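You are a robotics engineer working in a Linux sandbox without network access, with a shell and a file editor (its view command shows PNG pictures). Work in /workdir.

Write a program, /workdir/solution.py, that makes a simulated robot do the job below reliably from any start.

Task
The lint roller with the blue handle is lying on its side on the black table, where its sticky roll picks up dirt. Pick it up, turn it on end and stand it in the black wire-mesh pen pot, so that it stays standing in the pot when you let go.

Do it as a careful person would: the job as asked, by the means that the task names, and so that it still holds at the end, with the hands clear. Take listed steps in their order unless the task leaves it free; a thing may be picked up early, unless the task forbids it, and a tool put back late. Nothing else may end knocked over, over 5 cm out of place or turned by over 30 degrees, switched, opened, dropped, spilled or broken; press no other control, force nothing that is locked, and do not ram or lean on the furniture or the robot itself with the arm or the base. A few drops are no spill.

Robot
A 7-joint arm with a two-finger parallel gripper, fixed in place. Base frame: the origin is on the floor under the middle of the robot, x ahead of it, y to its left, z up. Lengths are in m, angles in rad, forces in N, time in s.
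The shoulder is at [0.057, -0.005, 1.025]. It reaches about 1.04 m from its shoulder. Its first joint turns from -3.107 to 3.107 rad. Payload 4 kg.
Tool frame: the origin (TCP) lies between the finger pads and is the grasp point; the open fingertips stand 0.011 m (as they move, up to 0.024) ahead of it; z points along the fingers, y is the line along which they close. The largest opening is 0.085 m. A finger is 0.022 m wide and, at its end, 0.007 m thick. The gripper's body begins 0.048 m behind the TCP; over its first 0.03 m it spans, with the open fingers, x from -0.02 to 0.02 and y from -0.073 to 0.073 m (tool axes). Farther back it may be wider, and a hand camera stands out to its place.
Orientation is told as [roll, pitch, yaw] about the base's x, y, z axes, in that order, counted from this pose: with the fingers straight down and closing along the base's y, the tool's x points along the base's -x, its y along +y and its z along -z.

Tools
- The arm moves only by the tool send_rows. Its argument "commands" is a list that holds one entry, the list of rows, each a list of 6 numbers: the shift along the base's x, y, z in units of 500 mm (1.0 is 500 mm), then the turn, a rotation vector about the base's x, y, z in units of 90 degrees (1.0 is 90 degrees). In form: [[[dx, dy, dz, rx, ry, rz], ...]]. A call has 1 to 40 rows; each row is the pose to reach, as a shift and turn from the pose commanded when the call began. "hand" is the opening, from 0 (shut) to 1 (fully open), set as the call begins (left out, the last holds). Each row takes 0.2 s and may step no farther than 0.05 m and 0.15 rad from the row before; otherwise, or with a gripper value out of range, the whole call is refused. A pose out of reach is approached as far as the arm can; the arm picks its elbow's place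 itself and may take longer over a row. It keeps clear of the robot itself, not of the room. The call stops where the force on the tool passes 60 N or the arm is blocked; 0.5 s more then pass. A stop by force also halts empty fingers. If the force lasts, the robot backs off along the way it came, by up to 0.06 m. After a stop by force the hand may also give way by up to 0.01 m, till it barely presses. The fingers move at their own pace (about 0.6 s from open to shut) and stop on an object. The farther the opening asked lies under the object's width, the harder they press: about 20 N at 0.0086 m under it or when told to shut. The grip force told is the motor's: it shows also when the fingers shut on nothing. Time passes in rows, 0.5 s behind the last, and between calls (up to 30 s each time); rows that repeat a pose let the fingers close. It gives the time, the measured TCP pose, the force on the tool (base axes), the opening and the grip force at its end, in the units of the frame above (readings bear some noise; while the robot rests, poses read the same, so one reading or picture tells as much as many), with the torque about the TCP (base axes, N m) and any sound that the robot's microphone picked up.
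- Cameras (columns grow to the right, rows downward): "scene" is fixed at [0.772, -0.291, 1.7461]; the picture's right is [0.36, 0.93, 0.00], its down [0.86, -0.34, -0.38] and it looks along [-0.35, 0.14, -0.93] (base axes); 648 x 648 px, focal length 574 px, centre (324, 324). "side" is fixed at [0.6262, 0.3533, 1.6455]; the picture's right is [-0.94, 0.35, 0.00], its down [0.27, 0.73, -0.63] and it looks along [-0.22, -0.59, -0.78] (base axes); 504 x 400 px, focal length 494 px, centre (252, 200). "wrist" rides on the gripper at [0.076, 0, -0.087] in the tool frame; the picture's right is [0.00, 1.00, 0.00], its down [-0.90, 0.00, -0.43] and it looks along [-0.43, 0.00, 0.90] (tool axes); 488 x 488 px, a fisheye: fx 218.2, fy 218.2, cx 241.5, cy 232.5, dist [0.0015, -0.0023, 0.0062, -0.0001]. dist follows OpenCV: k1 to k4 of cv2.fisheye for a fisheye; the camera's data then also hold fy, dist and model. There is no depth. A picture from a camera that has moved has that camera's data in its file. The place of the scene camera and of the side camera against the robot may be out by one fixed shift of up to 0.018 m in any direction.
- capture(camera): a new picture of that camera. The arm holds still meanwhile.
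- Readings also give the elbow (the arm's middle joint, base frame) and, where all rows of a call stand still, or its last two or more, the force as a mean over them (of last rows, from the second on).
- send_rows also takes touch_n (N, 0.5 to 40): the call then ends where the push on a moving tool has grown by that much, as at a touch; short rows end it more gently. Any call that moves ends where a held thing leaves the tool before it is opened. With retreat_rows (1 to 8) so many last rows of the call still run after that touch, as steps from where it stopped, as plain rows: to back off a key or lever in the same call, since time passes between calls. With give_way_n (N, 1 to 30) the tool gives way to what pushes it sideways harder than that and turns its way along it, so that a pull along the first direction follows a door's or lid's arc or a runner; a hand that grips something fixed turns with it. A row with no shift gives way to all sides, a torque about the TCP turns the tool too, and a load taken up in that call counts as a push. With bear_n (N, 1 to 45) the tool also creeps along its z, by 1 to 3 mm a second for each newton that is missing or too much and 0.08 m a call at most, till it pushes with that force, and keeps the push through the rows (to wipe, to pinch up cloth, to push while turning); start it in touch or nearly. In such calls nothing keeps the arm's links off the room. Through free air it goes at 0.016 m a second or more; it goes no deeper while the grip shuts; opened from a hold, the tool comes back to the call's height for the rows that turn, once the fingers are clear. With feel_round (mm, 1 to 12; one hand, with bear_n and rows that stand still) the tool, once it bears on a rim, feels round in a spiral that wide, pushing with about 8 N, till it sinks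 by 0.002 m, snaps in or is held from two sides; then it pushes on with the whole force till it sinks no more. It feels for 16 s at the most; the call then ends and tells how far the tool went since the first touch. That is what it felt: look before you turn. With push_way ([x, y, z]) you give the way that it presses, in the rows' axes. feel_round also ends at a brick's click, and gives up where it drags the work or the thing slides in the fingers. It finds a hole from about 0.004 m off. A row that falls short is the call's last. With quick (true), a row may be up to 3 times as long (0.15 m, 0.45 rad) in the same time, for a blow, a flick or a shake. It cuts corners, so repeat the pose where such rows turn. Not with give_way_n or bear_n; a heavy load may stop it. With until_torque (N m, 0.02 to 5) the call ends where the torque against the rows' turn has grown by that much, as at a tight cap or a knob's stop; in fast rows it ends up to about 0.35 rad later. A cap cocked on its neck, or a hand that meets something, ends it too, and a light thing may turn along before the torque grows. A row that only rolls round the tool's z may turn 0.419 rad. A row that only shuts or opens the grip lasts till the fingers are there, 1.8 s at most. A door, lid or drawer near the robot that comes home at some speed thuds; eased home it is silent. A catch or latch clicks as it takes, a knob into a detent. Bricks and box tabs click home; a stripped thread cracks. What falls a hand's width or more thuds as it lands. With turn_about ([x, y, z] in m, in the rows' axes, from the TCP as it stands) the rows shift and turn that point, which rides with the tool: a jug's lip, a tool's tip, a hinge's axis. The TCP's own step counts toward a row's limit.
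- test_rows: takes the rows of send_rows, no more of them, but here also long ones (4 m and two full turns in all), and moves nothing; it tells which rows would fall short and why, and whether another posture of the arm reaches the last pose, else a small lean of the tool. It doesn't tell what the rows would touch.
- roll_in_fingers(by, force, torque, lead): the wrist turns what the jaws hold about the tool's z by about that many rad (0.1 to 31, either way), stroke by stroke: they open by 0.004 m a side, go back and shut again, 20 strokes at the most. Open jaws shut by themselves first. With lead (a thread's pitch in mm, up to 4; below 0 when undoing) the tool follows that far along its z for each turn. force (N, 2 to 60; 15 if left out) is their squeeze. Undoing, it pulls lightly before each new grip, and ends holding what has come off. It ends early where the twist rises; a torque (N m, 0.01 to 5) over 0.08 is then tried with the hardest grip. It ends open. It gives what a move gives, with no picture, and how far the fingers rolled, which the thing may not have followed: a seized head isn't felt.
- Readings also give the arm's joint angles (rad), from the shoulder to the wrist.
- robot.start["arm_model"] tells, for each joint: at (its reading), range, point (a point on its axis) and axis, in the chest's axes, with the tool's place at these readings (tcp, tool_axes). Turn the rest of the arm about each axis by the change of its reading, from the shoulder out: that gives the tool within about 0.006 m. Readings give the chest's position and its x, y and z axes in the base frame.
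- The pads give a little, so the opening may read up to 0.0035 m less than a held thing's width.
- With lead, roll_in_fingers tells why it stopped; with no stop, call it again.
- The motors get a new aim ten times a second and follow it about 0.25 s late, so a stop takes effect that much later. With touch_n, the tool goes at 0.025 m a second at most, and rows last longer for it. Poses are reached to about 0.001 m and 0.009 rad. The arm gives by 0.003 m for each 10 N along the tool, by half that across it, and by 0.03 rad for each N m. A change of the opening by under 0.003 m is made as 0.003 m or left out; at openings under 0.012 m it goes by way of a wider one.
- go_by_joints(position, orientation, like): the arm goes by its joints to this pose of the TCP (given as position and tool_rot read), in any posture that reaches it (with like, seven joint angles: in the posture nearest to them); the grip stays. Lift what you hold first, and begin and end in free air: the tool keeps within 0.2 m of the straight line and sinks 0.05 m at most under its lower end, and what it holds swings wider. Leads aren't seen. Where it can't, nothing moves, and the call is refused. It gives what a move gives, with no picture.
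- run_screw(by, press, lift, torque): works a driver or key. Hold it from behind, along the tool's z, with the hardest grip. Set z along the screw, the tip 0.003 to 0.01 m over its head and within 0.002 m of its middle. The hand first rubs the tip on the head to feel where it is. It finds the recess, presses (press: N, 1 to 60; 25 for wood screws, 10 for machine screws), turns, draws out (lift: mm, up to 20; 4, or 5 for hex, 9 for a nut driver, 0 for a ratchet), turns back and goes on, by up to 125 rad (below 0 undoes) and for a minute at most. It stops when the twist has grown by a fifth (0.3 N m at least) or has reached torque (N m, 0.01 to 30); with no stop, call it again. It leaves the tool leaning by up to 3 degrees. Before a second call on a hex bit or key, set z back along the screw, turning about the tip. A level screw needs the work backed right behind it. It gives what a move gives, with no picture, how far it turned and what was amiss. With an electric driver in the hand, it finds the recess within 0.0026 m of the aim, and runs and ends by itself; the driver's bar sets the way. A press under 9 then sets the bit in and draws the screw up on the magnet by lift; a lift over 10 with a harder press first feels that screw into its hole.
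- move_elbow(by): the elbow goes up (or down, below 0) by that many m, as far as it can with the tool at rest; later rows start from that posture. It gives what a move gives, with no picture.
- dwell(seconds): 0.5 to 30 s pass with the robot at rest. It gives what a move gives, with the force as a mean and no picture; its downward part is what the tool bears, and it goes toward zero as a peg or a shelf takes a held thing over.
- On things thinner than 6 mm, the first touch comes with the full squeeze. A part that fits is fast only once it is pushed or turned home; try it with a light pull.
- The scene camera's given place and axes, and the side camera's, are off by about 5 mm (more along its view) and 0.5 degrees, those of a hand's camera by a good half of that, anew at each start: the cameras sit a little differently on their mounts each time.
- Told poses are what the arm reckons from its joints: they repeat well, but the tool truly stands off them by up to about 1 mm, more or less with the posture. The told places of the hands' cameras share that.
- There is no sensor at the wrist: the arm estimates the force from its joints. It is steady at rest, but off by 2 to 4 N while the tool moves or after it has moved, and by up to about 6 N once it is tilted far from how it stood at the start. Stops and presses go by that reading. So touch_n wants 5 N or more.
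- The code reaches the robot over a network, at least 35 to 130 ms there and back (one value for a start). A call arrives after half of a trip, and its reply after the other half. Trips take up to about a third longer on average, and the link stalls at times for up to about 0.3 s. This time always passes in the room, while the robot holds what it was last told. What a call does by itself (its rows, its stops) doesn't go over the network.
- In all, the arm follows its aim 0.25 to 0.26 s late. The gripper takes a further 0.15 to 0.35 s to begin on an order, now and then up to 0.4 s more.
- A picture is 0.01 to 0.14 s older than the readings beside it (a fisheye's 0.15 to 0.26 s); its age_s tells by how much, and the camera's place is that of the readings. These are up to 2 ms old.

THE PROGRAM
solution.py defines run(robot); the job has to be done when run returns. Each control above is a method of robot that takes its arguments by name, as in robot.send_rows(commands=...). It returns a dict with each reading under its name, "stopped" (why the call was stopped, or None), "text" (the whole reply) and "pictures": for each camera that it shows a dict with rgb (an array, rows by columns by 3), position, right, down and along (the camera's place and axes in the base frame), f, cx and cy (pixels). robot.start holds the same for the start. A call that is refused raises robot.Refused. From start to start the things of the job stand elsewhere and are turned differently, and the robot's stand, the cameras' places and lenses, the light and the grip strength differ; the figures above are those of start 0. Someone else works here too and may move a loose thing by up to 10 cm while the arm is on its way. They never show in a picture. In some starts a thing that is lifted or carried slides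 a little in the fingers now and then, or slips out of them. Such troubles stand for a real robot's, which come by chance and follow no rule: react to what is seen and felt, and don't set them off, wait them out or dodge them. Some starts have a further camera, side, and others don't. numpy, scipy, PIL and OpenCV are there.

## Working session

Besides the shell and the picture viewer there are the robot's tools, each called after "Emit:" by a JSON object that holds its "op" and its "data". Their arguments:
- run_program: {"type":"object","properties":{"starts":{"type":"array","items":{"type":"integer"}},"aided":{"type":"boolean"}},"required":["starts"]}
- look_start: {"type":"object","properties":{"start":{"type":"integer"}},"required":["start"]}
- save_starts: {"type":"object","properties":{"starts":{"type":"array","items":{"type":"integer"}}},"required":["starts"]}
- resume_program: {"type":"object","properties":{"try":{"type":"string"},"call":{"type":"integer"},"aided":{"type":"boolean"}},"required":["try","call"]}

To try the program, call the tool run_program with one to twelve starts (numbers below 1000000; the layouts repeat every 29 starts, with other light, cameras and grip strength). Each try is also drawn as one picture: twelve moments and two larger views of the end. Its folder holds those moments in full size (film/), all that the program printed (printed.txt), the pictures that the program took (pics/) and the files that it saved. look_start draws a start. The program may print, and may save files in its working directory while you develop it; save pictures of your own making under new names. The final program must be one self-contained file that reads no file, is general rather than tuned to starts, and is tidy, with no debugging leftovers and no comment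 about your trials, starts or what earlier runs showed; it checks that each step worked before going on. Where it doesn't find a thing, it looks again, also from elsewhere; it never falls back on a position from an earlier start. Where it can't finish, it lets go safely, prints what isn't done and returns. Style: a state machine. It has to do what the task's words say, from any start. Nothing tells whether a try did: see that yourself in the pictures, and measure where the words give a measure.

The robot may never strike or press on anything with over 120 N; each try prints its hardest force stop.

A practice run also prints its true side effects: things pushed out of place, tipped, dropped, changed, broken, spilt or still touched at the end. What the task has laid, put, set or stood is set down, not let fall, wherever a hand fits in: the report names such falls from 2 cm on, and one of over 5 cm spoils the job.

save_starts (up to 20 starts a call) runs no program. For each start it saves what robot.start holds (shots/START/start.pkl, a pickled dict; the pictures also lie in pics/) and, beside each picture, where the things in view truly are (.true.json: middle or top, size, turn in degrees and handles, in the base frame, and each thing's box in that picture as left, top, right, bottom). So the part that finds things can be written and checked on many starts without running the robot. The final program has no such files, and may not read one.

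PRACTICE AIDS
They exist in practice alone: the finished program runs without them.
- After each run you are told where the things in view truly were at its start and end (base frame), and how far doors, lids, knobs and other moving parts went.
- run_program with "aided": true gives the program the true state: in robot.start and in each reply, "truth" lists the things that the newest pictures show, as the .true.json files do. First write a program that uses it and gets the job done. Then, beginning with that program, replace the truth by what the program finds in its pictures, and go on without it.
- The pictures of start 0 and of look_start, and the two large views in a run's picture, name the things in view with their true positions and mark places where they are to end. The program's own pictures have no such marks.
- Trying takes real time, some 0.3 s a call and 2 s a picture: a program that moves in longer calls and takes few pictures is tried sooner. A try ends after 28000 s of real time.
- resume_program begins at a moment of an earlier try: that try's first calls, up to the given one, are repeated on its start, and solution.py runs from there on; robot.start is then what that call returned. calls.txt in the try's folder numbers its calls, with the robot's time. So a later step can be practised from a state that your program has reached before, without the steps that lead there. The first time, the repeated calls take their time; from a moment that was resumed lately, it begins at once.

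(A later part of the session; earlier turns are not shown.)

```bash
cd /workdir; cat build.sh; wc -l src/*; cat src/10_head.py src/20_vision.py
```

```text
#!/bin/bash
# build.sh [dev]
cd /workdir
python3 - "$1" <<'PY'
import glob,sys
s="\n\n\n".join(open(f).read().strip("\n") for f in sorted(glob.glob('src/*.py')))+"\n"
open('dev/lib.py','w').write(s)
if sys.argv[1]=='dev': s+=open('dev/debug_tail.py').read()
open('solution.py','w').write(s)
PY
python3 -c "import solution" && wc -l solution.py
  146 src/10_head.py
  390 src/20_vision.py
  352 src/30_plan.py
  116 src/40_arm.py
  348 src/50_job.py
 1352 total
"""Stand the lint roller in the wire-mesh pen pot.

The roller is taken by the neck of its handle, turned on end and set down on the
end cap of its roll.  Where it lies so that the arm cannot take it that way, it
is first laid down again nearer and better turned.  The fixed cameras give rough
places; all that needs care is measured with the wrist camera.

Lengths are in m and angles in rad.  A tool frame is a 3 x 3 matrix whose columns
are the tool's axes.  A roller's axis points from the handle to the roll, and a
station is a distance along that axis from the roller's middle.
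"""
import itertools
from collections import Counter, namedtuple
from enum import Enum

import cv2
import numpy as np
from scipy import ndimage
from scipy.signal import fftconvolve
from scipy.spatial.transform import Rotation, Slerp

UP = np.array([0.0, 0.0, 1.0])
TABLE_Z = 0.76

HANDLE_STATIONS = (-0.1068, -0.072, -0.022, 0.0027)
HANDLE_RADII = (0.0103, 0.0137, 0.0097, 0.0152)
ROLL_START, ROLL_END, ROLL_RADIUS = 0.003, 0.1045, 0.0263
HALF_LENGTH = 0.108
LYING_Z, STANDING_Z = TABLE_Z + ROLL_RADIUS, TABLE_Z + HALF_LENGTH

POT_RADIUS = 0.040
POT_RIM_Z = TABLE_Z + 0.098
POT_FLOOR_Z = TABLE_Z + 0.004
POT_WIRE = 0.002

Pose = namedtuple("Pose", "position tool")
Roller = namedtuple("Roller", "middle axis")


# ---------------------------------------------------------------- geometry

def length(vectors):
    return np.linalg.norm(vectors, axis=-1)


def unit(vectors):
    return vectors / np.maximum(length(vectors), 1e-9)[..., None]


def level(angles):
    """Horizontal unit vectors with these headings."""
    return np.stack([np.cos(angles), np.sin(angles), np.zeros_like(angles)], -1)


def heading(vectors):
    return np.arctan2(vectors[..., 1], vectors[..., 0])


def turn(vectors):
    """Rotation matrices of rotation vectors."""
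    vectors = np.asarray(vectors, float)
    return Rotation.from_rotvec(vectors.reshape(-1, 3)).as_matrix().reshape(vectors.shape + (3,))


def inverted(frames):
    return np.swapaxes(frames, -1, -2)


def turn_between(first, second):
    """Rotation vectors that take the first frames to the second."""
    relative = second @ inverted(first)
    return Rotation.from_matrix(relative.reshape(-1, 3, 3)).as_rotvec().reshape(relative.shape[:-1])


def rotated(frames, vectors):
    return (frames @ np.asarray(vectors, float)[..., None])[..., 0]


def combinations(*ranges):
    """One array for each range; together they run through all combinations."""
    return np.array(list(itertools.product(*ranges)), float).T


def chosen(group, index):
    """One or some of the many poses, rollers or grips that a group holds."""
    return type(group)(*(member[index] for member in group))


def plane_grid(centre, reach, step, height):
    """A square of points on a level plane; the first index runs along x."""
    offsets = np.arange(-round(reach / step), round(reach / step) + 1) * step
    x, y = np.meshgrid(centre[0] + offsets, centre[1] + offsets, indexing="ij")
    return np.stack([x, y, np.full_like(x, height)], -1)


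def ramp(values, low, high):
    return np.clip((values - low) / (high - low), 0.0, 1.0)


def roller_radius(stations):
    return np.where(stations < ROLL_START, np.interp(stations, HANDLE_STATIONS, HANDLE_RADII), ROLL_RADIUS)


def spine(roller):
    """Points along the roller's axis, on a new last-but-one index."""
    stations = np.linspace(-HALF_LENGTH, HALF_LENGTH, 7)[:, None]
    return roller.middle[..., None, :] + stations * roller.axis[..., None, :]


def is_standing(roller):
    return bool(np.all(roller.axis[..., 2] < -0.9))


def displacement(first, second):
    """How far any part of a roller lies from the same part of another."""
    return length(spine(first) - spine(second)).max()


def gap_to_roller(points, roller):
    """Distance of points from the roller's surface, negative inside."""
    offsets = points - roller.middle
    along = (offsets * roller.axis).sum(-1)
    across = length(offsets - along[..., None] * roller.axis)
    gaps = []
    for start, end, radius in ((-HALF_LENGTH, ROLL_START, np.interp(along, HANDLE_STATIONS, HANDLE_RADII)),
                               (ROLL_START, HALF_LENGTH, ROLL_RADIUS)):
        past, beside = np.maximum(start - along, along - end), across - radius
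        gaps.append(np.hypot(np.maximum(past, 0), np.maximum(beside, 0)) + np.minimum(np.maximum(past, beside), 0))
    return np.minimum(*gaps)


def gap_to_pot(points, pot):
    """Distance of points from the cylinder that holds the pot."""
    beside = length(points[..., :2] - pot[:2]) - POT_RADIUS - POT_WIRE
    above = points[..., 2] - POT_RIM_Z
    return np.hypot(np.maximum(beside, 0), np.maximum(above, 0))


def in_tool(roller, pose):
    return Roller(pose.tool.T @ (roller.middle - pose.position), pose.tool.T @ roller.axis)


def in_base(held, pose):
    return Roller(pose.position + rotated(pose.tool, held.middle), rotated(pose.tool, held.axis))


# ---------------------------------------------------------------- pictures

class View:
    """One picture with its camera.  A wrist picture also knows the hand that is in it."""

    def __init__(self, camera, picture, hand=None, opening=0.0):
        self.camera, self.picture = camera, picture
        self.hand, self.opening = hand, opening
        self.position = np.array(picture["position"], float)
        self.axes = np.array([picture["right"], picture["down"], picture["along"]], float)
        self.fisheye = picture.get("model") == "fisheye"
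        red, green, blue = np.moveaxis(np.asarray(picture["rgb"], np.float32), -1, 0)
        self.grey = (red + green + blue) / 3
        self.light = (red + green) / 2
        self.blueness = blue - self.light
        self.blue = ramp(self.blueness / (np.minimum(blue, 190) + 25), 0.20, 0.36)
        self.white = ramp(np.minimum(np.minimum(red, green), blue), 75, 125)
        self.warm = ramp((red - blue) / (red + 25), 0.14, 0.28)

    def project(self, points):
        x, y, z = np.moveaxis((points - self.position) @ self.axes.T, -1, 0)
        if self.fisheye:
            off_axis = np.hypot(x, y) + 1e-12
            angle = np.arctan2(off_axis, z)
            scale = angle * np.polyval([*self.picture["dist"][::-1], 1.0], angle ** 2) / off_axis
        else:
            scale = 1 / np.maximum(z, 1e-6)
        f = self.picture["f"]
        return np.stack([self.picture["cx"] - 0.5 + f * scale * x,
                         self.picture["cy"] - 0.5 + self.picture.get("fy", f) * scale * y], -1)

    @staticmethod
    def sample(image, pixels):
        return ndimage.map_coordinates(image, [pixels[..., 1], pixels[..., 0]], order=1, mode="nearest")

    def sees(self, points):
        """Which points lie in the picture and are not behind the hand."""
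        pixels = self.project(points)
        seen = ((pixels > 2) & (pixels < np.array(self.grey.shape[::-1]) - 3)).all(-1)
        seen &= unit(points - self.position) @ self.axes[2] > np.cos(1.08)
        if self.hand is not None:
            eye = (self.position - self.hand.position) @ self.hand.tool
            rays = (points - self.position) @ self.hand.tool
            for face, tip in ((0.02, -0.008), (0.011, 0.027), (-0.011, 0.027), (-0.02, -0.008)):
                share = (face - eye[0]) / np.minimum(rays[..., 0], -1e-9)
                side, ahead = np.abs(eye[1] + share * rays[..., 1]), eye[2] + share * rays[..., 2]
                finger = (side > self.opening / 2 - 0.002) & (side < self.opening / 2 + 0.018 - 0.7 * np.minimum(ahead, 0))
                seen &= ~((share < 1) & ((ahead < -0.045) | finger & (ahead < tip)))
        return seen

    def behind(self, points, roller):
        """Which points the roller hides."""
        rays = unit(points - self.position)
        hidden = np.zeros(points.shape[:-1], bool)
        for station in np.linspace(-HALF_LENGTH, HALF_LENGTH - 0.015, 18):
            ball = roller.middle + station * roller.axis - self.position
            hidden |= ball @ ball - (rays @ ball) ** 2 < (roller_radius(station) + 0.005) ** 2
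        return hidden


# ---------------------------------------------------------------- finding the roller

def roller_likeness(view, middles, axes):
    """For each pose, from -1 to 1: is there a blue handle with a white roll on it?"""
    sideways = unit(np.cross(axes, middles - view.position))

    def share(image, stations, spread, margin):
        station, side = combinations(stations, spread)
        offset = side * (roller_radius(station) + margin)
        points = middles[:, None] + station[:, None] * axes[:, None] + offset[:, None] * sideways[:, None]
        return ((2 * view.sample(image, view.project(points)) - 1) * view.sees(points)).mean(1)

    handle, roll = np.linspace(-0.1, -0.008, 9), np.linspace(0.022, 0.095, 5)
    return (0.30 * share(view.blue, handle, (-0.6, 0, 0.6), 0)
            - 0.15 * share(view.blue, handle, (-1, 1), 0.006)
            - 0.08 * share(view.blue, (-0.128, -0.121), (-0.5, 0.5), 0)
            + 0.30 * share(view.white, roll, (-0.75, 0, 0.75), 0)
            - 0.11 * share(view.white, roll, (-1, 1), 0.006)
            - 0.06 * share(view.white, (0.135, 0.145), (-0.5, 0.5), 0))


def likeliest(view, middles, axes):
    scores = roller_likeness(view, middles, axes)
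    best = scores.argmax()
    return Roller(middles[best], axes[best]), scores[best]


def roller_outline(view, roller):
    """Points of the roller's outline, with their tangents, outward directions and whether they are blue."""
    eye = view.position - roller.middle
    eye_station = eye @ roller.axis
    toward = eye - eye_station * roller.axis
    distance, toward = length(toward), unit(toward)
    sideways = np.cross(roller.axis, toward)
    parts = []

    def add(stations, radii, angles, tangent, outward, blue):
        radial = np.cos(angles)[:, None] * toward + np.sin(angles)[:, None] * sideways
        points = roller.middle + stations[:, None] * roller.axis + radii[:, None] * radial
        parts.append((points, tangent(radial), outward(radial), np.full(len(points), blue)))

    for blue, stations in ((True, np.linspace(-0.102, -0.004, 22)), (False, np.linspace(0.008, 0.1, 20))):
        radii = roller_radius(stations)
        for side in (-1, 1):
            add(stations, radii, side * np.arccos(np.minimum(radii / distance, 1)),
                lambda radial: np.broadcast_to(roller.axis, radial.shape), lambda radial: radial, blue)

    def add_arc(station, radius, facing, near, blue):
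        angles = np.linspace(-1.0, 1.0, 11) + (0 if near else np.pi)
        add(np.full(11, station), np.full(11, radius), angles,
            lambda radial: np.cross(roller.axis, radial),
            lambda radial: np.broadcast_to(facing * roller.axis, radial.shape), blue)

    add_arc(HANDLE_STATIONS[0], HANDLE_RADII[0], -1, eye_station > HANDLE_STATIONS[0], True)
    add_arc(ROLL_END, ROLL_RADIUS, 1, eye_station < ROLL_END, False)
    if eye_station < ROLL_START:
        add_arc(HANDLE_STATIONS[-1], HANDLE_RADII[-1], 1, True, True)
    else:
        add_arc(ROLL_START, ROLL_RADIUS, -1, True, False)
    return [np.concatenate(part) for part in zip(*parts)]


def outline_edges(view, roller, reach):
    """Match the outline to the picture's edges, up to `reach` pixels away.

    Gives the outline points, the edge pixels, the normals there and how clear each edge is (0 to 1).
    """
    points, tangents, outward, blue = roller_outline(view, roller)
    pixels = view.project(points)
    normals = unit(view.project(points + 1e-4 * tangents) - pixels)[:, ::-1] * (1, -1)
    normals *= np.sign((normals * (view.project(points + 1e-4 * outward) - pixels)).sum(1))[:, None]
    offsets = np.arange(-reach - 2, reach + 2.1, 0.25)
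    lines = pixels[:, None] + offsets[:, None] * normals[:, None]
    profiles = np.where(blue[:, None], view.sample(view.blueness, lines), view.sample(view.light, lines))
    falls = -ndimage.gaussian_filter1d(profiles, 3.0, axis=1, order=1, mode="nearest") * 4
    falls[blue] *= view.sample(view.blue, lines[blue] - 2 * normals[blue, None])
    falls[~blue] = np.maximum(falls[~blue], -0.6 * falls[~blue])
    peaks = falls == ndimage.maximum_filter1d(falls, 9, axis=1)
    best = (peaks * np.tanh(falls / 12) * np.exp(-0.5 * (offsets / reach) ** 2)).argmax(1)
    near = np.abs(offsets - offsets[best, None]) < 1.6
    weights = np.maximum(falls, 0) ** 2 * near + 1e-9
    shifts = (weights * offsets).sum(1) / weights.sum(1)
    clear = ramp(falls[np.arange(len(best)), best], 1.5, 6.0) * view.sees(points)
    return points, pixels + shifts[:, None] * normals, normals, clear


def fit_roller(views, model, spreads, reaches=(8, 5, 3, 2, 2)):
    """Fit the roller's outline to the edges in some views.

    `model(values, view)` gives the roller as that view has it; the values start at zero and are
    expected within `spreads`.  Gives the values and the share of the visible outline that fits.
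    """
    spreads = np.array(spreads, float)
    values, support = np.zeros(len(spreads)), 0.0
    for reach in reaches:
        matches = [outline_edges(view, model(values, view), reach) for view in views]
        clear = np.concatenate([match[3] for match in matches])
        anchors = [model(values, view) for view in views]

        def misses(trial):
            parts = []
            for view, anchor, (points, edges, normals, _) in zip(views, anchors, matches):
                roller = model(trial, view)
                moved = roller.middle + (points - anchor.middle) @ turn(np.cross(anchor.axis, roller.axis)).T
                parts.append(((view.project(moved) - edges) * normals).sum(1))
            return np.concatenate(parts)

        for _ in range(4):
            miss = misses(values)
            slopes = np.stack([(misses(values + step) - miss) / 1e-3 for step in 1e-3 * np.diag(spreads)], 1)
            weights = clear / (1 + (miss / (0.3 * reach)) ** 2)
            normal = slopes.T @ (weights[:, None] * slopes) + np.eye(len(spreads))
            values = values - spreads * np.linalg.solve(normal, slopes.T @ (weights * miss) + values / spreads)
        visible = sum(view.sees(match[0]).sum() for view, match in zip(views, matches))
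        support = (clear * (np.abs(misses(values)) < 1.3)).sum() / max(visible, 60)
    return values, support


def shifted_on_table(roller, x, y, swing):
    return Roller(roller.middle + (x, y, 0.0), turn(swing * UP) @ roller.axis)


def refit_resting_roller(view, rough):
    """The roller on the table, measured exactly, if it is near `rough`; else None."""
    found, best = None, 0.6
    for shift in (0.0, -0.006, 0.006, -0.012, 0.012):
        start = Roller(rough.middle + shift * level(heading(rough.axis)), rough.axis)
        values, support = fit_roller([view], lambda values, _: shifted_on_table(start, *values), (0.01, 0.01, 0.1))
        if support > best:
            found, best = shifted_on_table(start, *values), support
    return found


def blue_spots(view, centre, reach, height):
    """Points at this height that are seen in the midst of something blue and as thick as the handle."""
    grid = plane_grid(centre, reach, 0.003, height)
    blue = (view.sample(view.blue, view.project(grid)) > 0.5) & view.sees(grid)
    thick = ndimage.binary_erosion(ndimage.binary_closing(blue, iterations=3), iterations=2)
    spots = grid[::2, ::2][thick[::2, ::2]]
    return spots[::len(spots) // 400 + 1]


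def find_resting_roller(view, centre, reach):
    """The roller lying or standing on the table within `reach` of `centre`, or None."""
    to_middle = 0.06
    for height, axes in ((LYING_Z, level(np.radians(np.arange(0, 360, 6)))), (STANDING_Z + to_middle, -UP[None])):
        spots = blue_spots(view, centre, reach, height)
        if len(spots):
            middles = (spots[:, None] + to_middle * axes).reshape(-1, 3)
            rough, score = likeliest(view, middles, np.tile(axes, (len(spots), 1)))
            found = refit_resting_roller(view, rough) if score > 0.15 else None
            if found is not None:
                return found
    return None


def mount_error(views, roller):
    """How far the wrist camera sits off its told place (tool axes), from views of the resting roller."""
    def model(values, view):
        true = shifted_on_table(roller, *values[3:])
        return Roller(true.middle - view.hand.tool @ values[:3], true.axis)

    values, support = fit_roller(views, model, (0.004, 0.004, 0.004, 0.01, 0.01, 0.05), (10, 8, 5, 3, 2, 2))
    return values[:3] if support > 0.55 and length(values[:3]) < 0.015 else None


def shifted_in_grip(held, slide, pivot, sink=0.0, aside=0.0, skew=0.0):
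    """The held roller, slid along itself and pivoted between the pads, and a little displaced otherwise."""
    slide, pivot = np.asarray(slide)[..., None], np.asarray(pivot)[..., None]
    across = np.array([0.0, 1.0, 0.0])
    normal = np.cross(held.axis, across)
    axis = unit(np.cos(pivot) * held.axis + np.sin(pivot) * normal + skew * across)
    station = -held.middle @ held.axis
    grip = held.middle + station * held.axis + sink * normal + aside * across
    return Roller(grip + (slide - station) * axis, axis)


def find_held_roller(view, expected):
    """The roller in the fingers, in tool axes, allowing for its having slid or pivoted; or None."""
    starts, slides = [expected], np.arange(-0.02, 0.07, 0.002)
    for pivot in np.radians(np.arange(-24, 40, 4)) * np.sign(expected.axis[0]):
        options = shifted_in_grip(expected, slides, np.full_like(slides, pivot))
        scores = roller_likeness(view, *in_base(options, view.hand))
        if scores.max() > 0:
            starts.append(chosen(options, scores.argmax()))
    found, best = None, 0.4
    for rough in starts:
        values, support = fit_roller([view], lambda values, _: in_base(shifted_in_grip(rough, *values), view.hand),
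                                     (0.005, 0.05, 0.002, 0.001, 0.004), (12, 8, 5, 3, 2))
        held = shifted_in_grip(rough, *values)
        score = support - 0.06 * ramp(displacement(held, expected), 0.004, 0.012)
        if score > best:
            found, best = held, score
    return found


def find_potted_roller(view, pot):
    """The roller standing in the pot, upright or leaning on its wall; or None."""
    x, y, lean_x, lean_y = combinations(*[(-0.01, 0, 0.01)] * 2, *[np.arange(-0.24, 0.25, 0.04)] * 2)
    axes = unit(np.stack([lean_x, lean_y, -np.ones_like(x)], -1))
    feet = np.stack([pot[0] + x, pot[1] + y, np.full_like(x, POT_FLOOR_Z)], -1)
    rough, score = likeliest(view, feet - HALF_LENGTH * axes, axes)

    def model(values, _):
        return Roller(rough.middle + values[:3], unit(rough.axis + (*values[3:], 0.0)))

    values, support = fit_roller([view], model, (0.005, 0.005, 0.005, 0.05, 0.05), (5, 3, 2, 2))
    return model(values, view) if score > 0.2 and support > 0.35 else None


# ---------------------------------------------------------------- finding the pot

def ring_evidence(view, centre, reach, step, height, roller):
    """For each place of a square grid: how plainly a wire ring of the pot's size lies round it at this height.

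    Gives the summed evidence and the share of the ring that could be seen.
    """
    half = int(np.ceil(POT_RADIUS / step)) + 2
    grid = plane_grid(centre, (round(reach / step) + half) * step, step, height)
    pixels = view.project(grid)
    pixel_size = length(np.append(centre[:2], height) - view.position) / view.picture["f"]
    blur = max(0.0014, 0.8 * pixel_size) / step
    grey = view.sample(view.grey, pixels)
    flat = blur ** 2 * ndimage.gaussian_filter(np.log(grey + 10), blur)
    xx, yy = (ndimage.correlate1d(flat, (1, -2, 1), axis) for axis in (0, 1))
    xy = np.gradient(np.gradient(flat, axis=0), axis=1)
    seen = view.sees(grid)
    if roller is not None:
        seen &= ~view.behind(grid, roller)
    weight = seen / (np.sqrt(xx ** 2 + 2 * xy ** 2 + yy ** 2) + 0.015)
    pale = ramp(ndimage.uniform_filter(grey, round(0.02 / step)), 135, 185)
    dark = 1 - np.maximum(pale, view.sample(view.warm, pixels))
    x, y = np.mgrid[-half:half + 1, -half:half + 1]
    distance = np.maximum(np.hypot(x, y), 1e-9)
    ring = np.maximum(1 - np.abs(distance - POT_RADIUS / step), 0)
    ring /= ring.sum()
    evidence = sum(fftconvolve(-part * weight * dark, ring * factor / distance ** 2, "valid")
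                   for part, factor in ((xx, x * x), (xy, 2 * x * y), (yy, y * y)))
    return evidence, fftconvolve(seen.astype(float), ring, "valid")


def pot_scores(view, centre, reach, step, roller):
    """For each place of a square grid: how plainly the rings of the pot's rim and foot show there."""
    rim, rim_seen = ring_evidence(view, centre, reach, step, POT_RIM_Z - POT_WIRE, roller)
    foot, foot_seen = ring_evidence(view, centre, reach, step, TABLE_Z + POT_WIRE, roller)
    return (rim + 0.6 * foot) / np.maximum(rim_seen + 0.6 * foot_seen, 1.0)


def pot_match(view, centre, reach, step, roller):
    """The likeliest place of the pot within `reach` of `centre`, and its score."""
    scores = pot_scores(view, centre, reach, step, roller)
    best = np.unravel_index(scores.argmax(), scores.shape)
    return plane_grid(centre, reach, step, TABLE_Z)[best], scores[best]


def find_pot(view, centre, reach, roller=None):
    """The middle of the pot's foot within `reach` of `centre`, or None.

    The roller may hide part of it.  A fainter match will do if it lies right at `centre`.
    """
    place, _ = pot_match(view, centre, reach, 0.0015, roller)
    place, score = pot_match(view, place, 0.004, 0.0005, roller)
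    return place if score > (0.27 if length((place - centre)[:2]) < 0.025 else 0.42) else None


def mesh_covers(view, roller):
    """Whether the pot's dark wires cross the white roll, as they do once it is well inside."""
    sideways = unit(np.cross(roller.axis, roller.middle - view.position))
    stations, sides = np.meshgrid(np.linspace(0.015, 0.085, 71), np.linspace(-0.5, 0.5, 7) * ROLL_RADIUS)
    points = roller.middle + stations[..., None] * roller.axis + sides[..., None] * sideways
    shades = np.log(view.sample(view.grey, view.project(points)) + 10)
    return np.abs(shades - ndimage.uniform_filter1d(shades, 21, axis=1)).mean() > 0.055


# ---------------------------------------------------------------- the table

class TableMap:
    """Where the table is, where it is bare, and where the arm is known to have room."""

    REACH, STEP = 1.3, 0.01

    def __init__(self, views, roller, pot, hand):
        grid = plane_grid((0, 0), self.REACH, self.STEP, TABLE_Z)
        around = gap_to_roller(grid, roller)
        top, other = around < 0.04, np.zeros(around.shape, bool)
        for view in sorted(views, key=lambda view: view.hand is not None):
            pixels = view.project(grid)
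            seen = view.sees(grid) & ~self.behind_robot(view, grid, pixels, hand)
            if not (seen & (around < 0.3)).any():
                continue
            grey = view.sample(ndimage.gaussian_filter(view.grey, 1.0), pixels)
            usual = np.percentile(grey[seen & (around < 0.3)], 40)
            dark = seen & (grey < 2 * usual) & (view.sample(view.warm, pixels) < 0.6)
            even = ndimage.morphological_gradient(np.log(grey + 10), 3) < 0.3
            seeds = (around < 0.04) | ndimage.binary_erosion(top, iterations=8)
            patches, _ = ndimage.label(ndimage.binary_opening(dark & even, iterations=2) | seeds)
            top |= ndimage.binary_dilation(np.isin(patches, patches[seeds]), iterations=2, mask=dark)
            other |= seen & ~(dark & (grey > 0.45 * usual)) & ~view.behind(grid, roller)
        top = ndimage.binary_fill_holes(top | (length(grid - pot) < POT_RADIUS))
        self.bare = self.depth_inside(top & ~other)
        self.top = self.depth_inside(self.hull(top))
        self.room = self.depth_inside(self.hull(top | (length(grid[..., :2]) < 0.4)))

    @staticmethod
    def behind_robot(view, grid, pixels, hand):
        """Where the robot's dark parts, the stand and the hand, could pass for the table."""
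        rays = unit(grid - view.position)
        hidden = np.zeros(grid.shape[:-1], bool)
        balls = [(height * UP, 0.25) for height in np.linspace(0, 0.85, 6)]
        if view.hand is None:
            balls.append((hand.position - 0.06 * hand.tool[:, 2], 0.13))
        else:
            hidden |= pixels[..., 1] > view.picture["cy"] + 15
        for centre, radius in balls:
            ball = centre - view.position
            hidden |= ball @ ball - np.maximum(rays @ ball, 0) ** 2 < radius ** 2
        return hidden

    @staticmethod
    def hull(mask):
        corners = cv2.convexHull(np.argwhere(mask)[:, ::-1].astype(np.int32))
        return cv2.fillConvexPoly(np.zeros(mask.shape, np.uint8), corners, 1) > 0

    def depth_inside(self, mask):
        """A function that tells how far points lie inside the mask (negative outside)."""
        depths = self.STEP * (ndimage.distance_transform_edt(mask) - ndimage.distance_transform_edt(~mask))
        return lambda points: ndimage.map_coordinates(
            depths, np.moveaxis(points[..., :2] + self.REACH, -1, 0) / self.STEP, order=1, mode="nearest")
```

```bash
cd /workdir; cat src/30_plan.py src/40_arm.py
```

```text
# ---------------------------------------------------------------- kinematics

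class Kinematics:
    """The arm's model, for many postures at once."""

    def __init__(self, start):
        model = start["arm_model"]
        chest, origin = np.array(start["chest axes"]).T, np.array(start["chest position"])
        self.limits = np.array(model["range"])
        self.points = np.array(model["point"]) @ chest.T + origin
        self.axes = unit(np.array(model["axis"]) @ chest.T)
        self.tcp = chest @ model["tcp"] + origin
        self.tool = Rotation.from_matrix(chest @ np.array(model["tool_axes"]).T).as_matrix()
        points, axes, pose = self.forward(-np.array([model["at"]]))
        self.points, self.axes, self.tcp, self.tool = points[0], axes[0], pose.position[0], pose.tool[0]
        self.shoulder = np.array([*self.points[0, :2], self.points[1, 2]])
        self.upper_arm, self.forearm = np.diff(self.points[[1, 3, 5], 2])
        self.hand = self.tcp[2] - self.points[5, 2]
        self.reach = self.upper_arm + self.forearm

    def forward(self, joints):
        """The joints' points and axes, and the tool's pose."""
        rotation, shift = np.tile(np.eye(3), (len(joints), 1, 1)), np.zeros((len(joints), 3))
        points, axes = np.empty((2, len(joints), 7, 3))
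        for j in range(7):
            points[:, j] = rotation @ self.points[j] + shift
            axes[:, j] = rotation @ self.axes[j]
            rotation = rotation @ turn(joints[:, j, None] * self.axes[j])
            shift = points[:, j] - rotation @ self.points[j]
        return points, axes, Pose(rotation @ self.tcp + shift, rotation @ self.tool)

    def to_wrist(self, pose):
        return pose.position - self.hand * pose.tool[..., 2] - self.shoulder

    def pulled_in(self, pose, margin=0.015):
        """The pose, moved level toward the shoulder if the wrist would be out of reach."""
        wrist = self.to_wrist(pose)
        allowed = np.sqrt(np.maximum((self.reach - margin) ** 2 - wrist[..., 2] ** 2, 0))
        excess = np.maximum(length(wrist[..., :2]) - allowed, 0)
        return Pose(pose.position - excess[..., None] * level(heading(wrist)), pose.tool)

    def inverse(self, pose, wrist_side):
        """Elbow-up postures for poses; `wrist_side` (1 or -1) is the way that the wrist bends."""
        wrist = self.to_wrist(pose)
        distance, upper, lower = length(wrist), self.upper_arm, self.forearm
        elbow = np.arccos(np.clip((distance ** 2 - upper ** 2 - lower ** 2) / (2 * upper * lower), -1, 1))
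        swing = heading(wrist)
        lean = np.arccos(wrist[:, 2] / distance) - np.arctan2(lower * np.sin(elbow), upper + lower * np.cos(elbow))
        rest = inverted(turn(swing[:, None] * UP) @ turn((lean + elbow)[:, None] * (0, 1, 0))) @ pose.tool @ self.tool.T
        return np.stack([swing, lean, 0 * swing, elbow,
                         -np.arctan2(wrist_side * rest[:, 1, 2], wrist_side * rest[:, 0, 2]),
                         wrist_side * np.arccos(np.clip(rest[:, 2, 2], -1, 1)),
                         -np.arctan2(wrist_side * rest[:, 2, 1], -wrist_side * rest[:, 2, 0])], -1)

    def strain(self, joints):
        """Zero for an easy posture, more near the joints' ends, infinite at them."""
        spare = np.minimum(joints - self.limits[:, 0], self.limits[:, 1] - joints)
        cost = 3 * (ramp(-spare, -0.4, -0.08) ** 2).sum(-1) + 3 * np.maximum(-joints[:, 1], 0)
        return np.where(spare.min(-1) < 0.08, np.inf, cost)

    def path_strain(self, joints, path):
        """The worst strain as the arm follows a path from these postures, with the least joint motion."""
        worst = np.zeros(len(joints))
        for goal in path:
            for _ in range(5):
                points, axes, pose = self.forward(joints)
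                error = np.hstack([goal.position - pose.position, 0.3 * turn_between(pose.tool, goal.tool)])
                slopes = np.concatenate([np.cross(axes, pose.position[:, None] - points), 0.3 * axes], -1)
                step = (slopes @ np.linalg.solve(inverted(slopes) @ slopes + 2e-5 * np.eye(6), error[..., None]))[..., 0]
                joints = joints + step / np.maximum(length(step) / 0.4, 1)[:, None]
            worst = np.maximum(worst, np.where(length(error) < 0.003, self.strain(joints), np.inf))
        return worst


# ---------------------------------------------------------------- planning

# The hand and wrist as balls: x, y, z in the tool frame, and radius.
HAND_BALLS = np.array([(0, side * y, z, radius) for side in (-1, 1) for y, z, radius in
                       ((0.027, 0.008, 0.016), (0.034, -0.025, 0.022), (0.042, -0.068, 0.028))]
                      + [(0, 0, -0.125, 0.045), (-0.045, 0, -0.106, 0.028), (0.083, 0, -0.104, 0.026),
                         (0.055, -0.025, -0.157, 0.03), (0.055, 0.025, -0.157, 0.03),
                         (0, 0, -0.19, 0.046), (0, 0, -0.25, 0.046), (0, 0, -0.31, 0.06)])
HAND_RADII = HAND_BALLS[:, 3]
GRASP_OPENING = 0.042
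NECK = -0.027
BEST_LEAN = np.radians(35)
RELAY_LIFT = 0.018
# The height of the carried roller's lowest point: over bare table, and over the pot or other things.
LOW_CARRY_Z, HIGH_CARRY_Z = TABLE_Z + 0.06, POT_RIM_Z + 0.025
# Where to hold the upright roller to see the pot: how far short of it, and how far aside.
LOOK_OFFSETS = ((0.0, 0.0), (0.04, 0.085), (0.04, -0.085), (0.0, 0.0), (0.12, 0.11), (0.12, -0.11))
WITHDRAWAL = 0.11

# A way to take the handle: `lean` points the fingers toward the roll; `bank` rolls the hand about
# a lying roller, or is its bearing toward a standing one; `facing` is 1 with the camera on the roll's
# side and -1 with it on the handle's; `shift` moves the grip from the neck toward the handle's tip.
Grip = namedtuple("Grip", "lean bank facing shift")
BEST_GRIP = Grip(BEST_LEAN, 0.0, 1.0, 0.0)
Grasp = namedtuple("Grasp", "grip joints for_pot")


def raised(pose, height):
    return Pose(pose.position + np.asarray(height)[..., None] * UP, pose.tool)


def backed(pose, distance):
    return Pose(pose.position - distance * pose.tool[..., 2], pose.tool)


def hand_balls(pose):
    return pose.position[..., None, :] + HAND_BALLS[:, :3] @ inverted(pose.tool)


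def travel(first, second):
    """The length of a move, with three radians of turn counted as a metre."""
    return np.maximum(length(second.position - first.position), length(turn_between(first.tool, second.tool)) / 3)


def grip_place(grip):
    """The station to grip and how far the TCP stays short of the axis, to clear the roll and the table."""
    cos, sin = np.cos(grip.lean), np.abs(np.sin(grip.lean))
    station = np.where(grip.lean >= 0, NECK - 0.005 * sin,
                       np.minimum(NECK, ROLL_START - 0.002 - (0.025 * sin + 0.02) / cos))
    short = np.where(grip.lean >= 0, 0.002, np.maximum(0.002, (0.029 + 0.02 * sin) / cos - 0.048))
    for opening, tip in ((GRASP_OPENING, 0.022), (0.022, 0.024)):
        depth = (ROLL_RADIUS - 0.0035 - (opening / 2 + 0.009) * np.abs(np.sin(grip.bank))) / np.cos(grip.bank)
        short = np.maximum(short, tip - (depth - 0.011 * sin) / cos)
    return station - grip.shift, short


def grasp_pose(roller, grip):
    lean, bank, facing, _ = (np.asarray(value)[..., None] for value in grip)
    if is_standing(roller):
        inward, grip = level(grip.bank), grip._replace(bank=0.0)
    else:
        inward = np.sin(bank) * np.cross(UP, roller.axis) - np.cos(bank) * UP
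    z = np.sin(lean) * roller.axis + np.cos(lean) * inward
    x = facing * (np.cos(lean) * roller.axis - np.sin(lean) * inward)
    station, short = (np.asarray(value)[..., None] for value in grip_place(grip))
    return Pose(roller.middle + station * roller.axis - short * z, np.stack([x, np.cross(z, x), z], -1))


def possible_grips(roller):
    """Grips with the wrist's side, and what each costs as a grip for the pot and as one for relaying."""
    if is_standing(roller):
        *grips, wrist_side = combinations([BEST_LEAN], np.radians(np.arange(0, 360, 10)), [1], [0], (1, -1))
        return Grip(*grips), wrist_side, np.zeros(len(wrist_side)), np.full(len(wrist_side), np.inf)
    *grips, wrist_side = combinations(np.radians(np.arange(-45, 41, 5)), np.radians(np.arange(-45, 46, 5)),
                                      (1, -1), (0.0, 0.03, 0.06), (1, -1))
    lean, bank, facing, shift = grips = Grip(*grips)
    station, short = grip_place(grips)
    camera_low = facing * lean < np.radians(-21)
    shallow = short + 0.011 * np.abs(np.tan(lean)) > 0.0245
    costs = np.where(camera_low | shallow | (station < 0.012 - HALF_LENGTH), np.inf, 4 * np.abs(bank))
    suits_pot = (facing > 0) & (shift == 0) & (lean > np.radians(24)) & (np.abs(bank) < np.radians(26))
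    return (grips, wrist_side, costs + np.where(suits_pot, 8 * np.abs(lean - BEST_LEAN), np.inf),
            costs + 2 * np.abs(lean) + 150 * (NECK - station))


def upright_pose(held, foot, bearing):
    """The pose in which the held roller stands upright on `foot`, with the hand pointing along `bearing`."""
    side = unit((0, 1, 0) - held.axis[1] * held.axis)
    ahead = level(bearing)
    down = np.broadcast_to(-UP, ahead.shape)
    tool = np.stack([down, np.cross(ahead, down), ahead], -1) @ np.array([held.axis, side, np.cross(held.axis, side)])
    return Pose(foot - rotated(tool, held.middle + HALF_LENGTH * held.axis), tool)


def shortfall(gaps, wanted, least):
    """A cost that grows from 0 as a gap falls under `wanted`, and is infinite under `least`."""
    return np.where(gaps < least, np.inf, 3 * ramp(-gaps, -wanted, -least) ** 2)


class Planner:
    """Chooses poses and postures that the arm can reach with room to spare."""

    def __init__(self, kinematics):
        self.kinematics = kinematics
        self.table = None
        self.pot, self.pot_doubt = None, 0.0

    def crowding(self, path, mind_pot=True):
        """The cost of the hand's nearness to the pot, the robot's stand and the edge of the known room."""
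        worst = 0.0
        for pose in path:
            balls, radii = hand_balls(pose), HAND_RADII
            stand = np.hypot(length(balls[..., :2] - self.kinematics.shoulder[:2]), np.maximum(balls[..., 2] - 1.0, 0))
            cost = shortfall((stand - radii).min(1), 0.22, 0.12)
            if self.table is not None:
                cost += 40 * np.maximum(0.13 - (self.table.room(balls) - radii).min(1), 0)
            if mind_pot and self.pot is not None:
                cost += shortfall((gap_to_pot(balls, self.pot) - radii).min(1) - self.pot_doubt, 0.035, 0.003)
            worst = np.maximum(worst, cost)
        return worst

    def hover_pose(self, grasp):
        return self.kinematics.pulled_in(raised(backed(grasp, 0.1), 0.09))

    def descent(self, grasp):
        """The way from hovering to the grasp and a little up again."""
        hover, ready = self.hover_pose(grasp), backed(grasp, 0.045)
        between = Pose((hover.position + ready.position) / 2, grasp.tool)
        return [hover, between, ready, grasp, raised(grasp, RELAY_LIFT)]

    def grasp_costs(self, rollers, grips, wrist_sides):
        """The cost of each grasp, and the posture to hover in before it."""
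        kinematics = self.kinematics
        grasps = grasp_pose(rollers, grips)
        path = self.descent(grasps)
        joints = kinematics.inverse(path[0], wrist_sides)
        costs = self.crowding(path) + kinematics.strain(joints)
        costs[length(kinematics.to_wrist(grasps)) > kinematics.reach - 0.01] = np.inf
        left = np.isfinite(costs)
        if left.any():
            costs[left] += kinematics.path_strain(joints[left], [chosen(pose, left) for pose in path])
        return costs, joints

    def grasps(self, roller, joints_now, failed):
        """A few ways to take the roller, the best first; those that suit standing it in the pot lead."""
        kinematics = self.kinematics
        grips, wrist_side, pot_costs, relay_costs = possible_grips(roller)
        costs, joints = self.grasp_costs(roller, grips, wrist_side)
        for_pot = np.isfinite(pot_costs) & ((costs < 4) | np.isinf(relay_costs))
        costs += np.where(for_pot, pot_costs, 100 + relay_costs) + 0.15 * np.abs(joints - joints_now).max(1)
        costs += self.crowding([kinematics.forward(joints_now + share * (joints - joints_now))[2]
                                for share in (0.2, 0.4, 0.6, 0.8)], mind_pot=False).clip(max=20)

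        def like(grip):
            alike = np.hypot(grips.lean - grip.lean, grips.bank - grip.bank) < np.radians(8)
            return alike & (grips.facing == grip.facing) & (grips.shift == grip.shift)

        for grip in failed:
            costs[like(grip)] = np.inf
        for _ in range(12):
            i = costs.argmin()
            if np.isinf(costs[i]):
                return
            grip = chosen(grips, i)
            costs[like(grip) & (wrist_side == wrist_side[i])] = np.inf
            holding = kinematics.inverse(chosen(grasp_pose(roller, grip), None), wrist_side[i])[0]
            if for_pot[i] or self.relays(roller, grip, holding):
                yield Grasp(grip, joints[i], for_pot[i])

    def spin(self, pose, joints_now):
        """The pose turned well round its own axis, whichever way there is more room; or None."""
        angles = np.array([-1.5, 1.5, -1.0, 1.0])
        path = [Pose(np.tile(pose.position, (4, 1)), pose.tool @ turn(share * angles[:, None] * UP)) for share in (0.5, 1)]
        costs = self.crowding(path) + self.kinematics.path_strain(np.tile(joints_now, (4, 1)), path) - np.abs(angles)
        return chosen(path[-1], costs.argmin()) if np.isfinite(costs.min()) else None

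    def relays(self, roller, grip, joints_now):
        """Paths that lay the gripped roller down where it can be taken for the pot, the best first."""
        neck = roller.middle + NECK * roller.axis
        offsets = np.arange(-0.36, 0.37, 0.04)
        x, y, swing = combinations(offsets, offsets, np.radians(np.arange(-180, 181, 15)))
        shift = np.stack([x, y, 0 * x], -1)

        def laid(share, index):
            axis = level(heading(roller.axis) + share * swing[index])
            return Roller(neck + share * shift[index] - NECK * axis, axis)

        goals = laid(1.0, slice(None))
        costs = 5 * length(shift) + 0.6 * np.abs(swing)
        costs += shortfall(self.table.bare(spine(goals)).min(1), 0.08, 0.035)
        costs += shortfall(self.table.top(spine(goals)).min(1), 0.22, 0.08)
        costs += shortfall(gap_to_pot(spine(goals), self.pot).min(1), 0.16, 0.07)
        index = np.flatnonzero(np.isfinite(costs))
        if len(index):
            best = Grip(*np.outer(BEST_GRIP, np.ones(len(index))))
            costs[index] += 2 * np.minimum(*(self.grasp_costs(laid(1.0, index), best, side)[0] for side in (1, -1)))
        index = np.argsort(costs)[:min(np.isfinite(costs).sum(), 300)]
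        if not len(index):
            return []
        costs, path = costs[index], []
        for share in np.linspace(0, 1, 13):
            carried = laid(share, index)
            path.append(raised(grasp_pose(carried, grip._replace(bank=grip.bank * (1 - share))), RELAY_LIFT))
            if share > 0.2:
                costs += shortfall(gap_to_pot(spine(carried), self.pot).min(1) - self.pot_doubt, 0.08, 0.035) / 3
        path.append(raised(path[-1], 0.001 - RELAY_LIFT))
        whole = path + [backed(path[-1], 0.05), self.hover_pose(path[-1])]
        costs += self.crowding(whole) + self.kinematics.path_strain(np.tile(joints_now, (len(index), 1)), whole)
        return [[chosen(pose, i) for pose in path] for i in np.argsort(costs)[:8] if np.isfinite(costs[i])]

    def look_pose(self, held, bearing, offset=(0.0, 0.0)):
        """Upright and higher than the pot, where the wrist camera sees both."""
        beside = offset[1] * level(bearing + np.pi / 2) - offset[0] * level(bearing)
        return upright_pose(held, self.pot + (HIGH_CARRY_Z - TABLE_Z) * UP + beside, bearing)

    def way_in(self, held, bearing):
        """Over the pot, down in it, and withdrawn from the standing roller."""
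        down = upright_pose(held, self.pot, bearing)
        return [self.look_pose(held, bearing), down, backed(down, WITHDRAWAL)]

    def pot_distance(self, roller):
        """How far the roller is from the pot, seen from above."""
        return length((spine(roller) - self.pot)[..., :2]).min(-1) - POT_RADIUS

    def lifted(self, held, pose):
        """The pose, at the height at which to carry the roller there."""
        roller = in_base(held, pose)
        clear = np.minimum(ramp(self.pot_distance(roller), 0.09, 0.14),
                           ramp(self.table.bare(spine(roller)).min(-1), 0.03, 0.07))
        lowest = np.minimum(spine(roller)[..., 2].min(-1) - ROLL_RADIUS * length(roller.axis[..., :2]),
                            (hand_balls(pose)[..., 2] - HAND_RADII).min(-1))
        return self.kinematics.pulled_in(raised(pose, HIGH_CARRY_Z + clear * (LOW_CARRY_Z - HIGH_CARRY_Z) - lowest))

    def carries(self, held, joints_now, offset, failed):
        """Bearings from which to stand the roller in the pot, each with the path there, the best first.

        In case it falls, the roller is turned on end away from the pot and from the table's edge.
        The hand turns the shortest way (`wrist_side` 0), or as an even motion of the joints would turn it.
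        """
        kinematics = self.kinematics
        bearing, wrist_side, standoff = combinations(np.radians(np.arange(0, 360, 10)), (0, 1, -1), (0.0, 0.15, 0.24))
        joints_now = np.tile(joints_now, (len(bearing), 1))
        start, look = kinematics.forward(joints_now)[2], self.look_pose(held, bearing, offset)
        aside = standoff[:, None] * level(heading(start.position - self.pot))
        turned = Pose(look.position + aside, look.tool)
        joints = kinematics.inverse(turned, wrist_side)
        path = []
        for share in np.linspace(0, 1, 13)[1:]:
            tool = np.where(wrist_side[:, None, None] == 0, turn(share * turn_between(start.tool, look.tool)) @ start.tool,
                            kinematics.forward(joints_now + share * (joints - joints_now))[2].tool)
            middle = (1 - share) * in_base(held, start).middle + share * in_base(held, turned).middle
            path.append(Pose(middle - rotated(tool, held.middle), tool))
        path += [Pose(look.position + share * aside, look.tool) for share in (0.75, 0.5, 0.25)]
        path = [self.lifted(held, pose) for pose in path] + [look]
        way_in = self.way_in(held, bearing)
        costs = kinematics.path_strain(joints_now, path + way_in)
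        costs += self.crowding(path) + self.crowding(way_in, mind_pot=False)
        for before, pose in zip([start] + path, path):
            roller = in_base(held, pose)
            risk = ramp(-self.pot_distance(roller), -0.13, -0.04) + ramp(-self.table.top(spine(roller)).min(1), -0.12, 0)
            costs += (1.5 + 10 * risk) * travel(before, pose)
        for tried in failed:
            costs += 5 * ramp(np.cos(bearing - tried), np.cos(0.7), np.cos(0.3))
        return [(bearing[i], [chosen(pose, i) for pose in path]) for i in np.argsort(costs)[:12] if np.isfinite(costs[i])]

    def lookouts(self, place, joints_now):
        """Poses with postures from which the wrist camera has a clear view of a place, the best first."""
        bearing, wrist_side = combinations(np.radians(np.arange(0, 360, 20)), (1, -1))
        ahead = level(bearing)
        above = Roller(np.append(place[:2], TABLE_Z + 0.3) - 0.08 * ahead, ahead)
        poses = grasp_pose(above, BEST_GRIP)
        pulled = self.kinematics.pulled_in(poses)
        joints = self.kinematics.inverse(pulled, wrist_side)
        costs = self.kinematics.strain(joints) + self.crowding([pulled]) + 10 * length(pulled.position - poses.position)
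        costs += 0.3 * np.abs(joints - joints_now).max(1)
        return [(chosen(pulled, i), joints[i]) for i in np.argsort(costs)[:4] if np.isfinite(costs[i])]




# ---------------------------------------------------------------- the arm

TOOL_DOWN = np.diag([-1.0, 1.0, -1.0])
FULL_OPENING = 0.085
# Heights of the TCP at which the hand clears the pot, and a standing roller too.
FREE_HEIGHT, SAFE_HEIGHT = POT_RIM_Z + 0.09, POT_FLOOR_Z + 2 * HALF_LENGTH + 0.09


class Dropped(Exception):
    """The roller has left the fingers."""


class Arm:
    """The robot's controls, in terms of poses."""

    ROWS_PER_CALL = 34

    def __init__(self, robot):
        self.robot = robot
        self.fixed_cameras = [camera for camera in robot.start["pictures"] if camera != "wrist"]
        self.mount = None
        self.holding, self.trail = False, []
        self.note(robot.start)

    def note(self, reply):
        tool = Rotation.from_euler("xyz", reply["tool_rot"]).as_matrix() @ TOOL_DOWN
        self.pose = Pose(np.array(reply["position"], float), tool)
        self.joints = np.array(reply["joint angles"], float)
        self.opening = reply["grip_width"]
        self.stopped = bool(reply.get("stopped"))
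        if self.holding and self.opening < 0.013:
            self.holding = False
            raise Dropped

    def view(self, camera, picture):
        if camera != "wrist":
            return View(camera, picture)
        view = View(camera, picture, self.pose, self.opening)
        if self.mount is not None:
            view.position += self.pose.tool @ self.mount
        return view

    def look(self, camera):
        return self.view(camera, self.robot.capture(camera=camera)["pictures"][camera])

    def fixed_views(self):
        return (self.look(camera) for camera in self.fixed_cameras)

    def is_at(self, pose):
        return (length(pose.position - self.pose.position) < 0.005
                and length(turn_between(self.pose.tool, pose.tool)) < 0.04)

    def rows(self, path):
        rows, before = [], np.zeros(3)
        for pose in path:
            rotation = turn_between(self.pose.tool, pose.tool)
            before = min(rotation, rotation - 2 * np.pi * unit(rotation), key=lambda option: length(option - before))
            rows.append([*((pose.position - self.pose.position) / 0.5).tolist(), *(before / (np.pi / 2)).tolist()])
        return [rows]

    def can_follow(self, path):
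        try:
            return not self.robot.test_rows(commands=self.rows(path)).get("would fall short")
        except self.robot.Refused:
            return False

    def follow(self, path, step=0.026, touch=None):
        """Move through some poses, by about `step` a row; tells whether the last was reached.

        Free moves start and end softly.  With `touch` (N) the pace is even and a touch ends the move.
        """
        positions = np.array([pose.position for pose in [self.pose, *path]])
        tools = np.array([pose.tool for pose in [self.pose, *path]])
        spans = travel(Pose(positions[:-1], tools[:-1]), Pose(positions[1:], tools[1:])) / step
        marks = np.concatenate([[0], np.cumsum(spans + 1e-6)])
        turning = Slerp(marks, Rotation.from_matrix(tools))
        calls = int(np.ceil(marks[-1] / (self.ROWS_PER_CALL - 2)))
        shares = np.linspace(0, 1, int(np.ceil(marks[-1] / calls)) + 3)[1:]
        if touch is None:
            shares = shares ** 2 * (3 - 2 * shares)
        for call in range(calls):
            at = np.minimum((call + shares) / calls * marks[-1], marks[-1])
            places = np.stack([np.interp(at, marks, values) for values in positions.T], -1)
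            poses = [Pose(*pair) for pair in zip(places, turning(at).as_matrix())]
            options = {} if touch is None else {"touch_n": touch}
            self.note(self.robot.send_rows(commands=self.rows(poses), **options))
            if self.holding:
                self.trail += [pose for pose, mark in zip(path, marks[1:]) if at[0] <= mark < at[-1]] + [self.pose]
            if self.stopped or not self.is_at(poses[-1]):
                return False
        return True

    def swing_to(self, pose, joints):
        """Go through free air to a pose, in the posture nearest to `joints`; tells whether it was reached."""
        orientation = Rotation.from_matrix(pose.tool @ TOOL_DOWN).as_euler("xyz")
        try:
            self.note(self.robot.go_by_joints(position=pose.position.tolist(), orientation=orientation.tolist(),
                                              like=joints.tolist()))
        except self.robot.Refused:
            return False
        return self.is_at(pose)

    def set_hand(self, opening):
        self.holding = False
        self.note(self.robot.send_rows(commands=[[[0.0] * 6] * 5], hand=opening / FULL_OPENING))

    def grip(self):
        """Shut the hand; tells whether it holds something as thick as the handle."""
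        self.set_hand(0.0)
        self.holding, self.trail = 0.016 < self.opening < 0.034, [self.pose]
        return self.holding

    def rest(self, seconds):
        self.note(self.robot.dwell(seconds=seconds))
```

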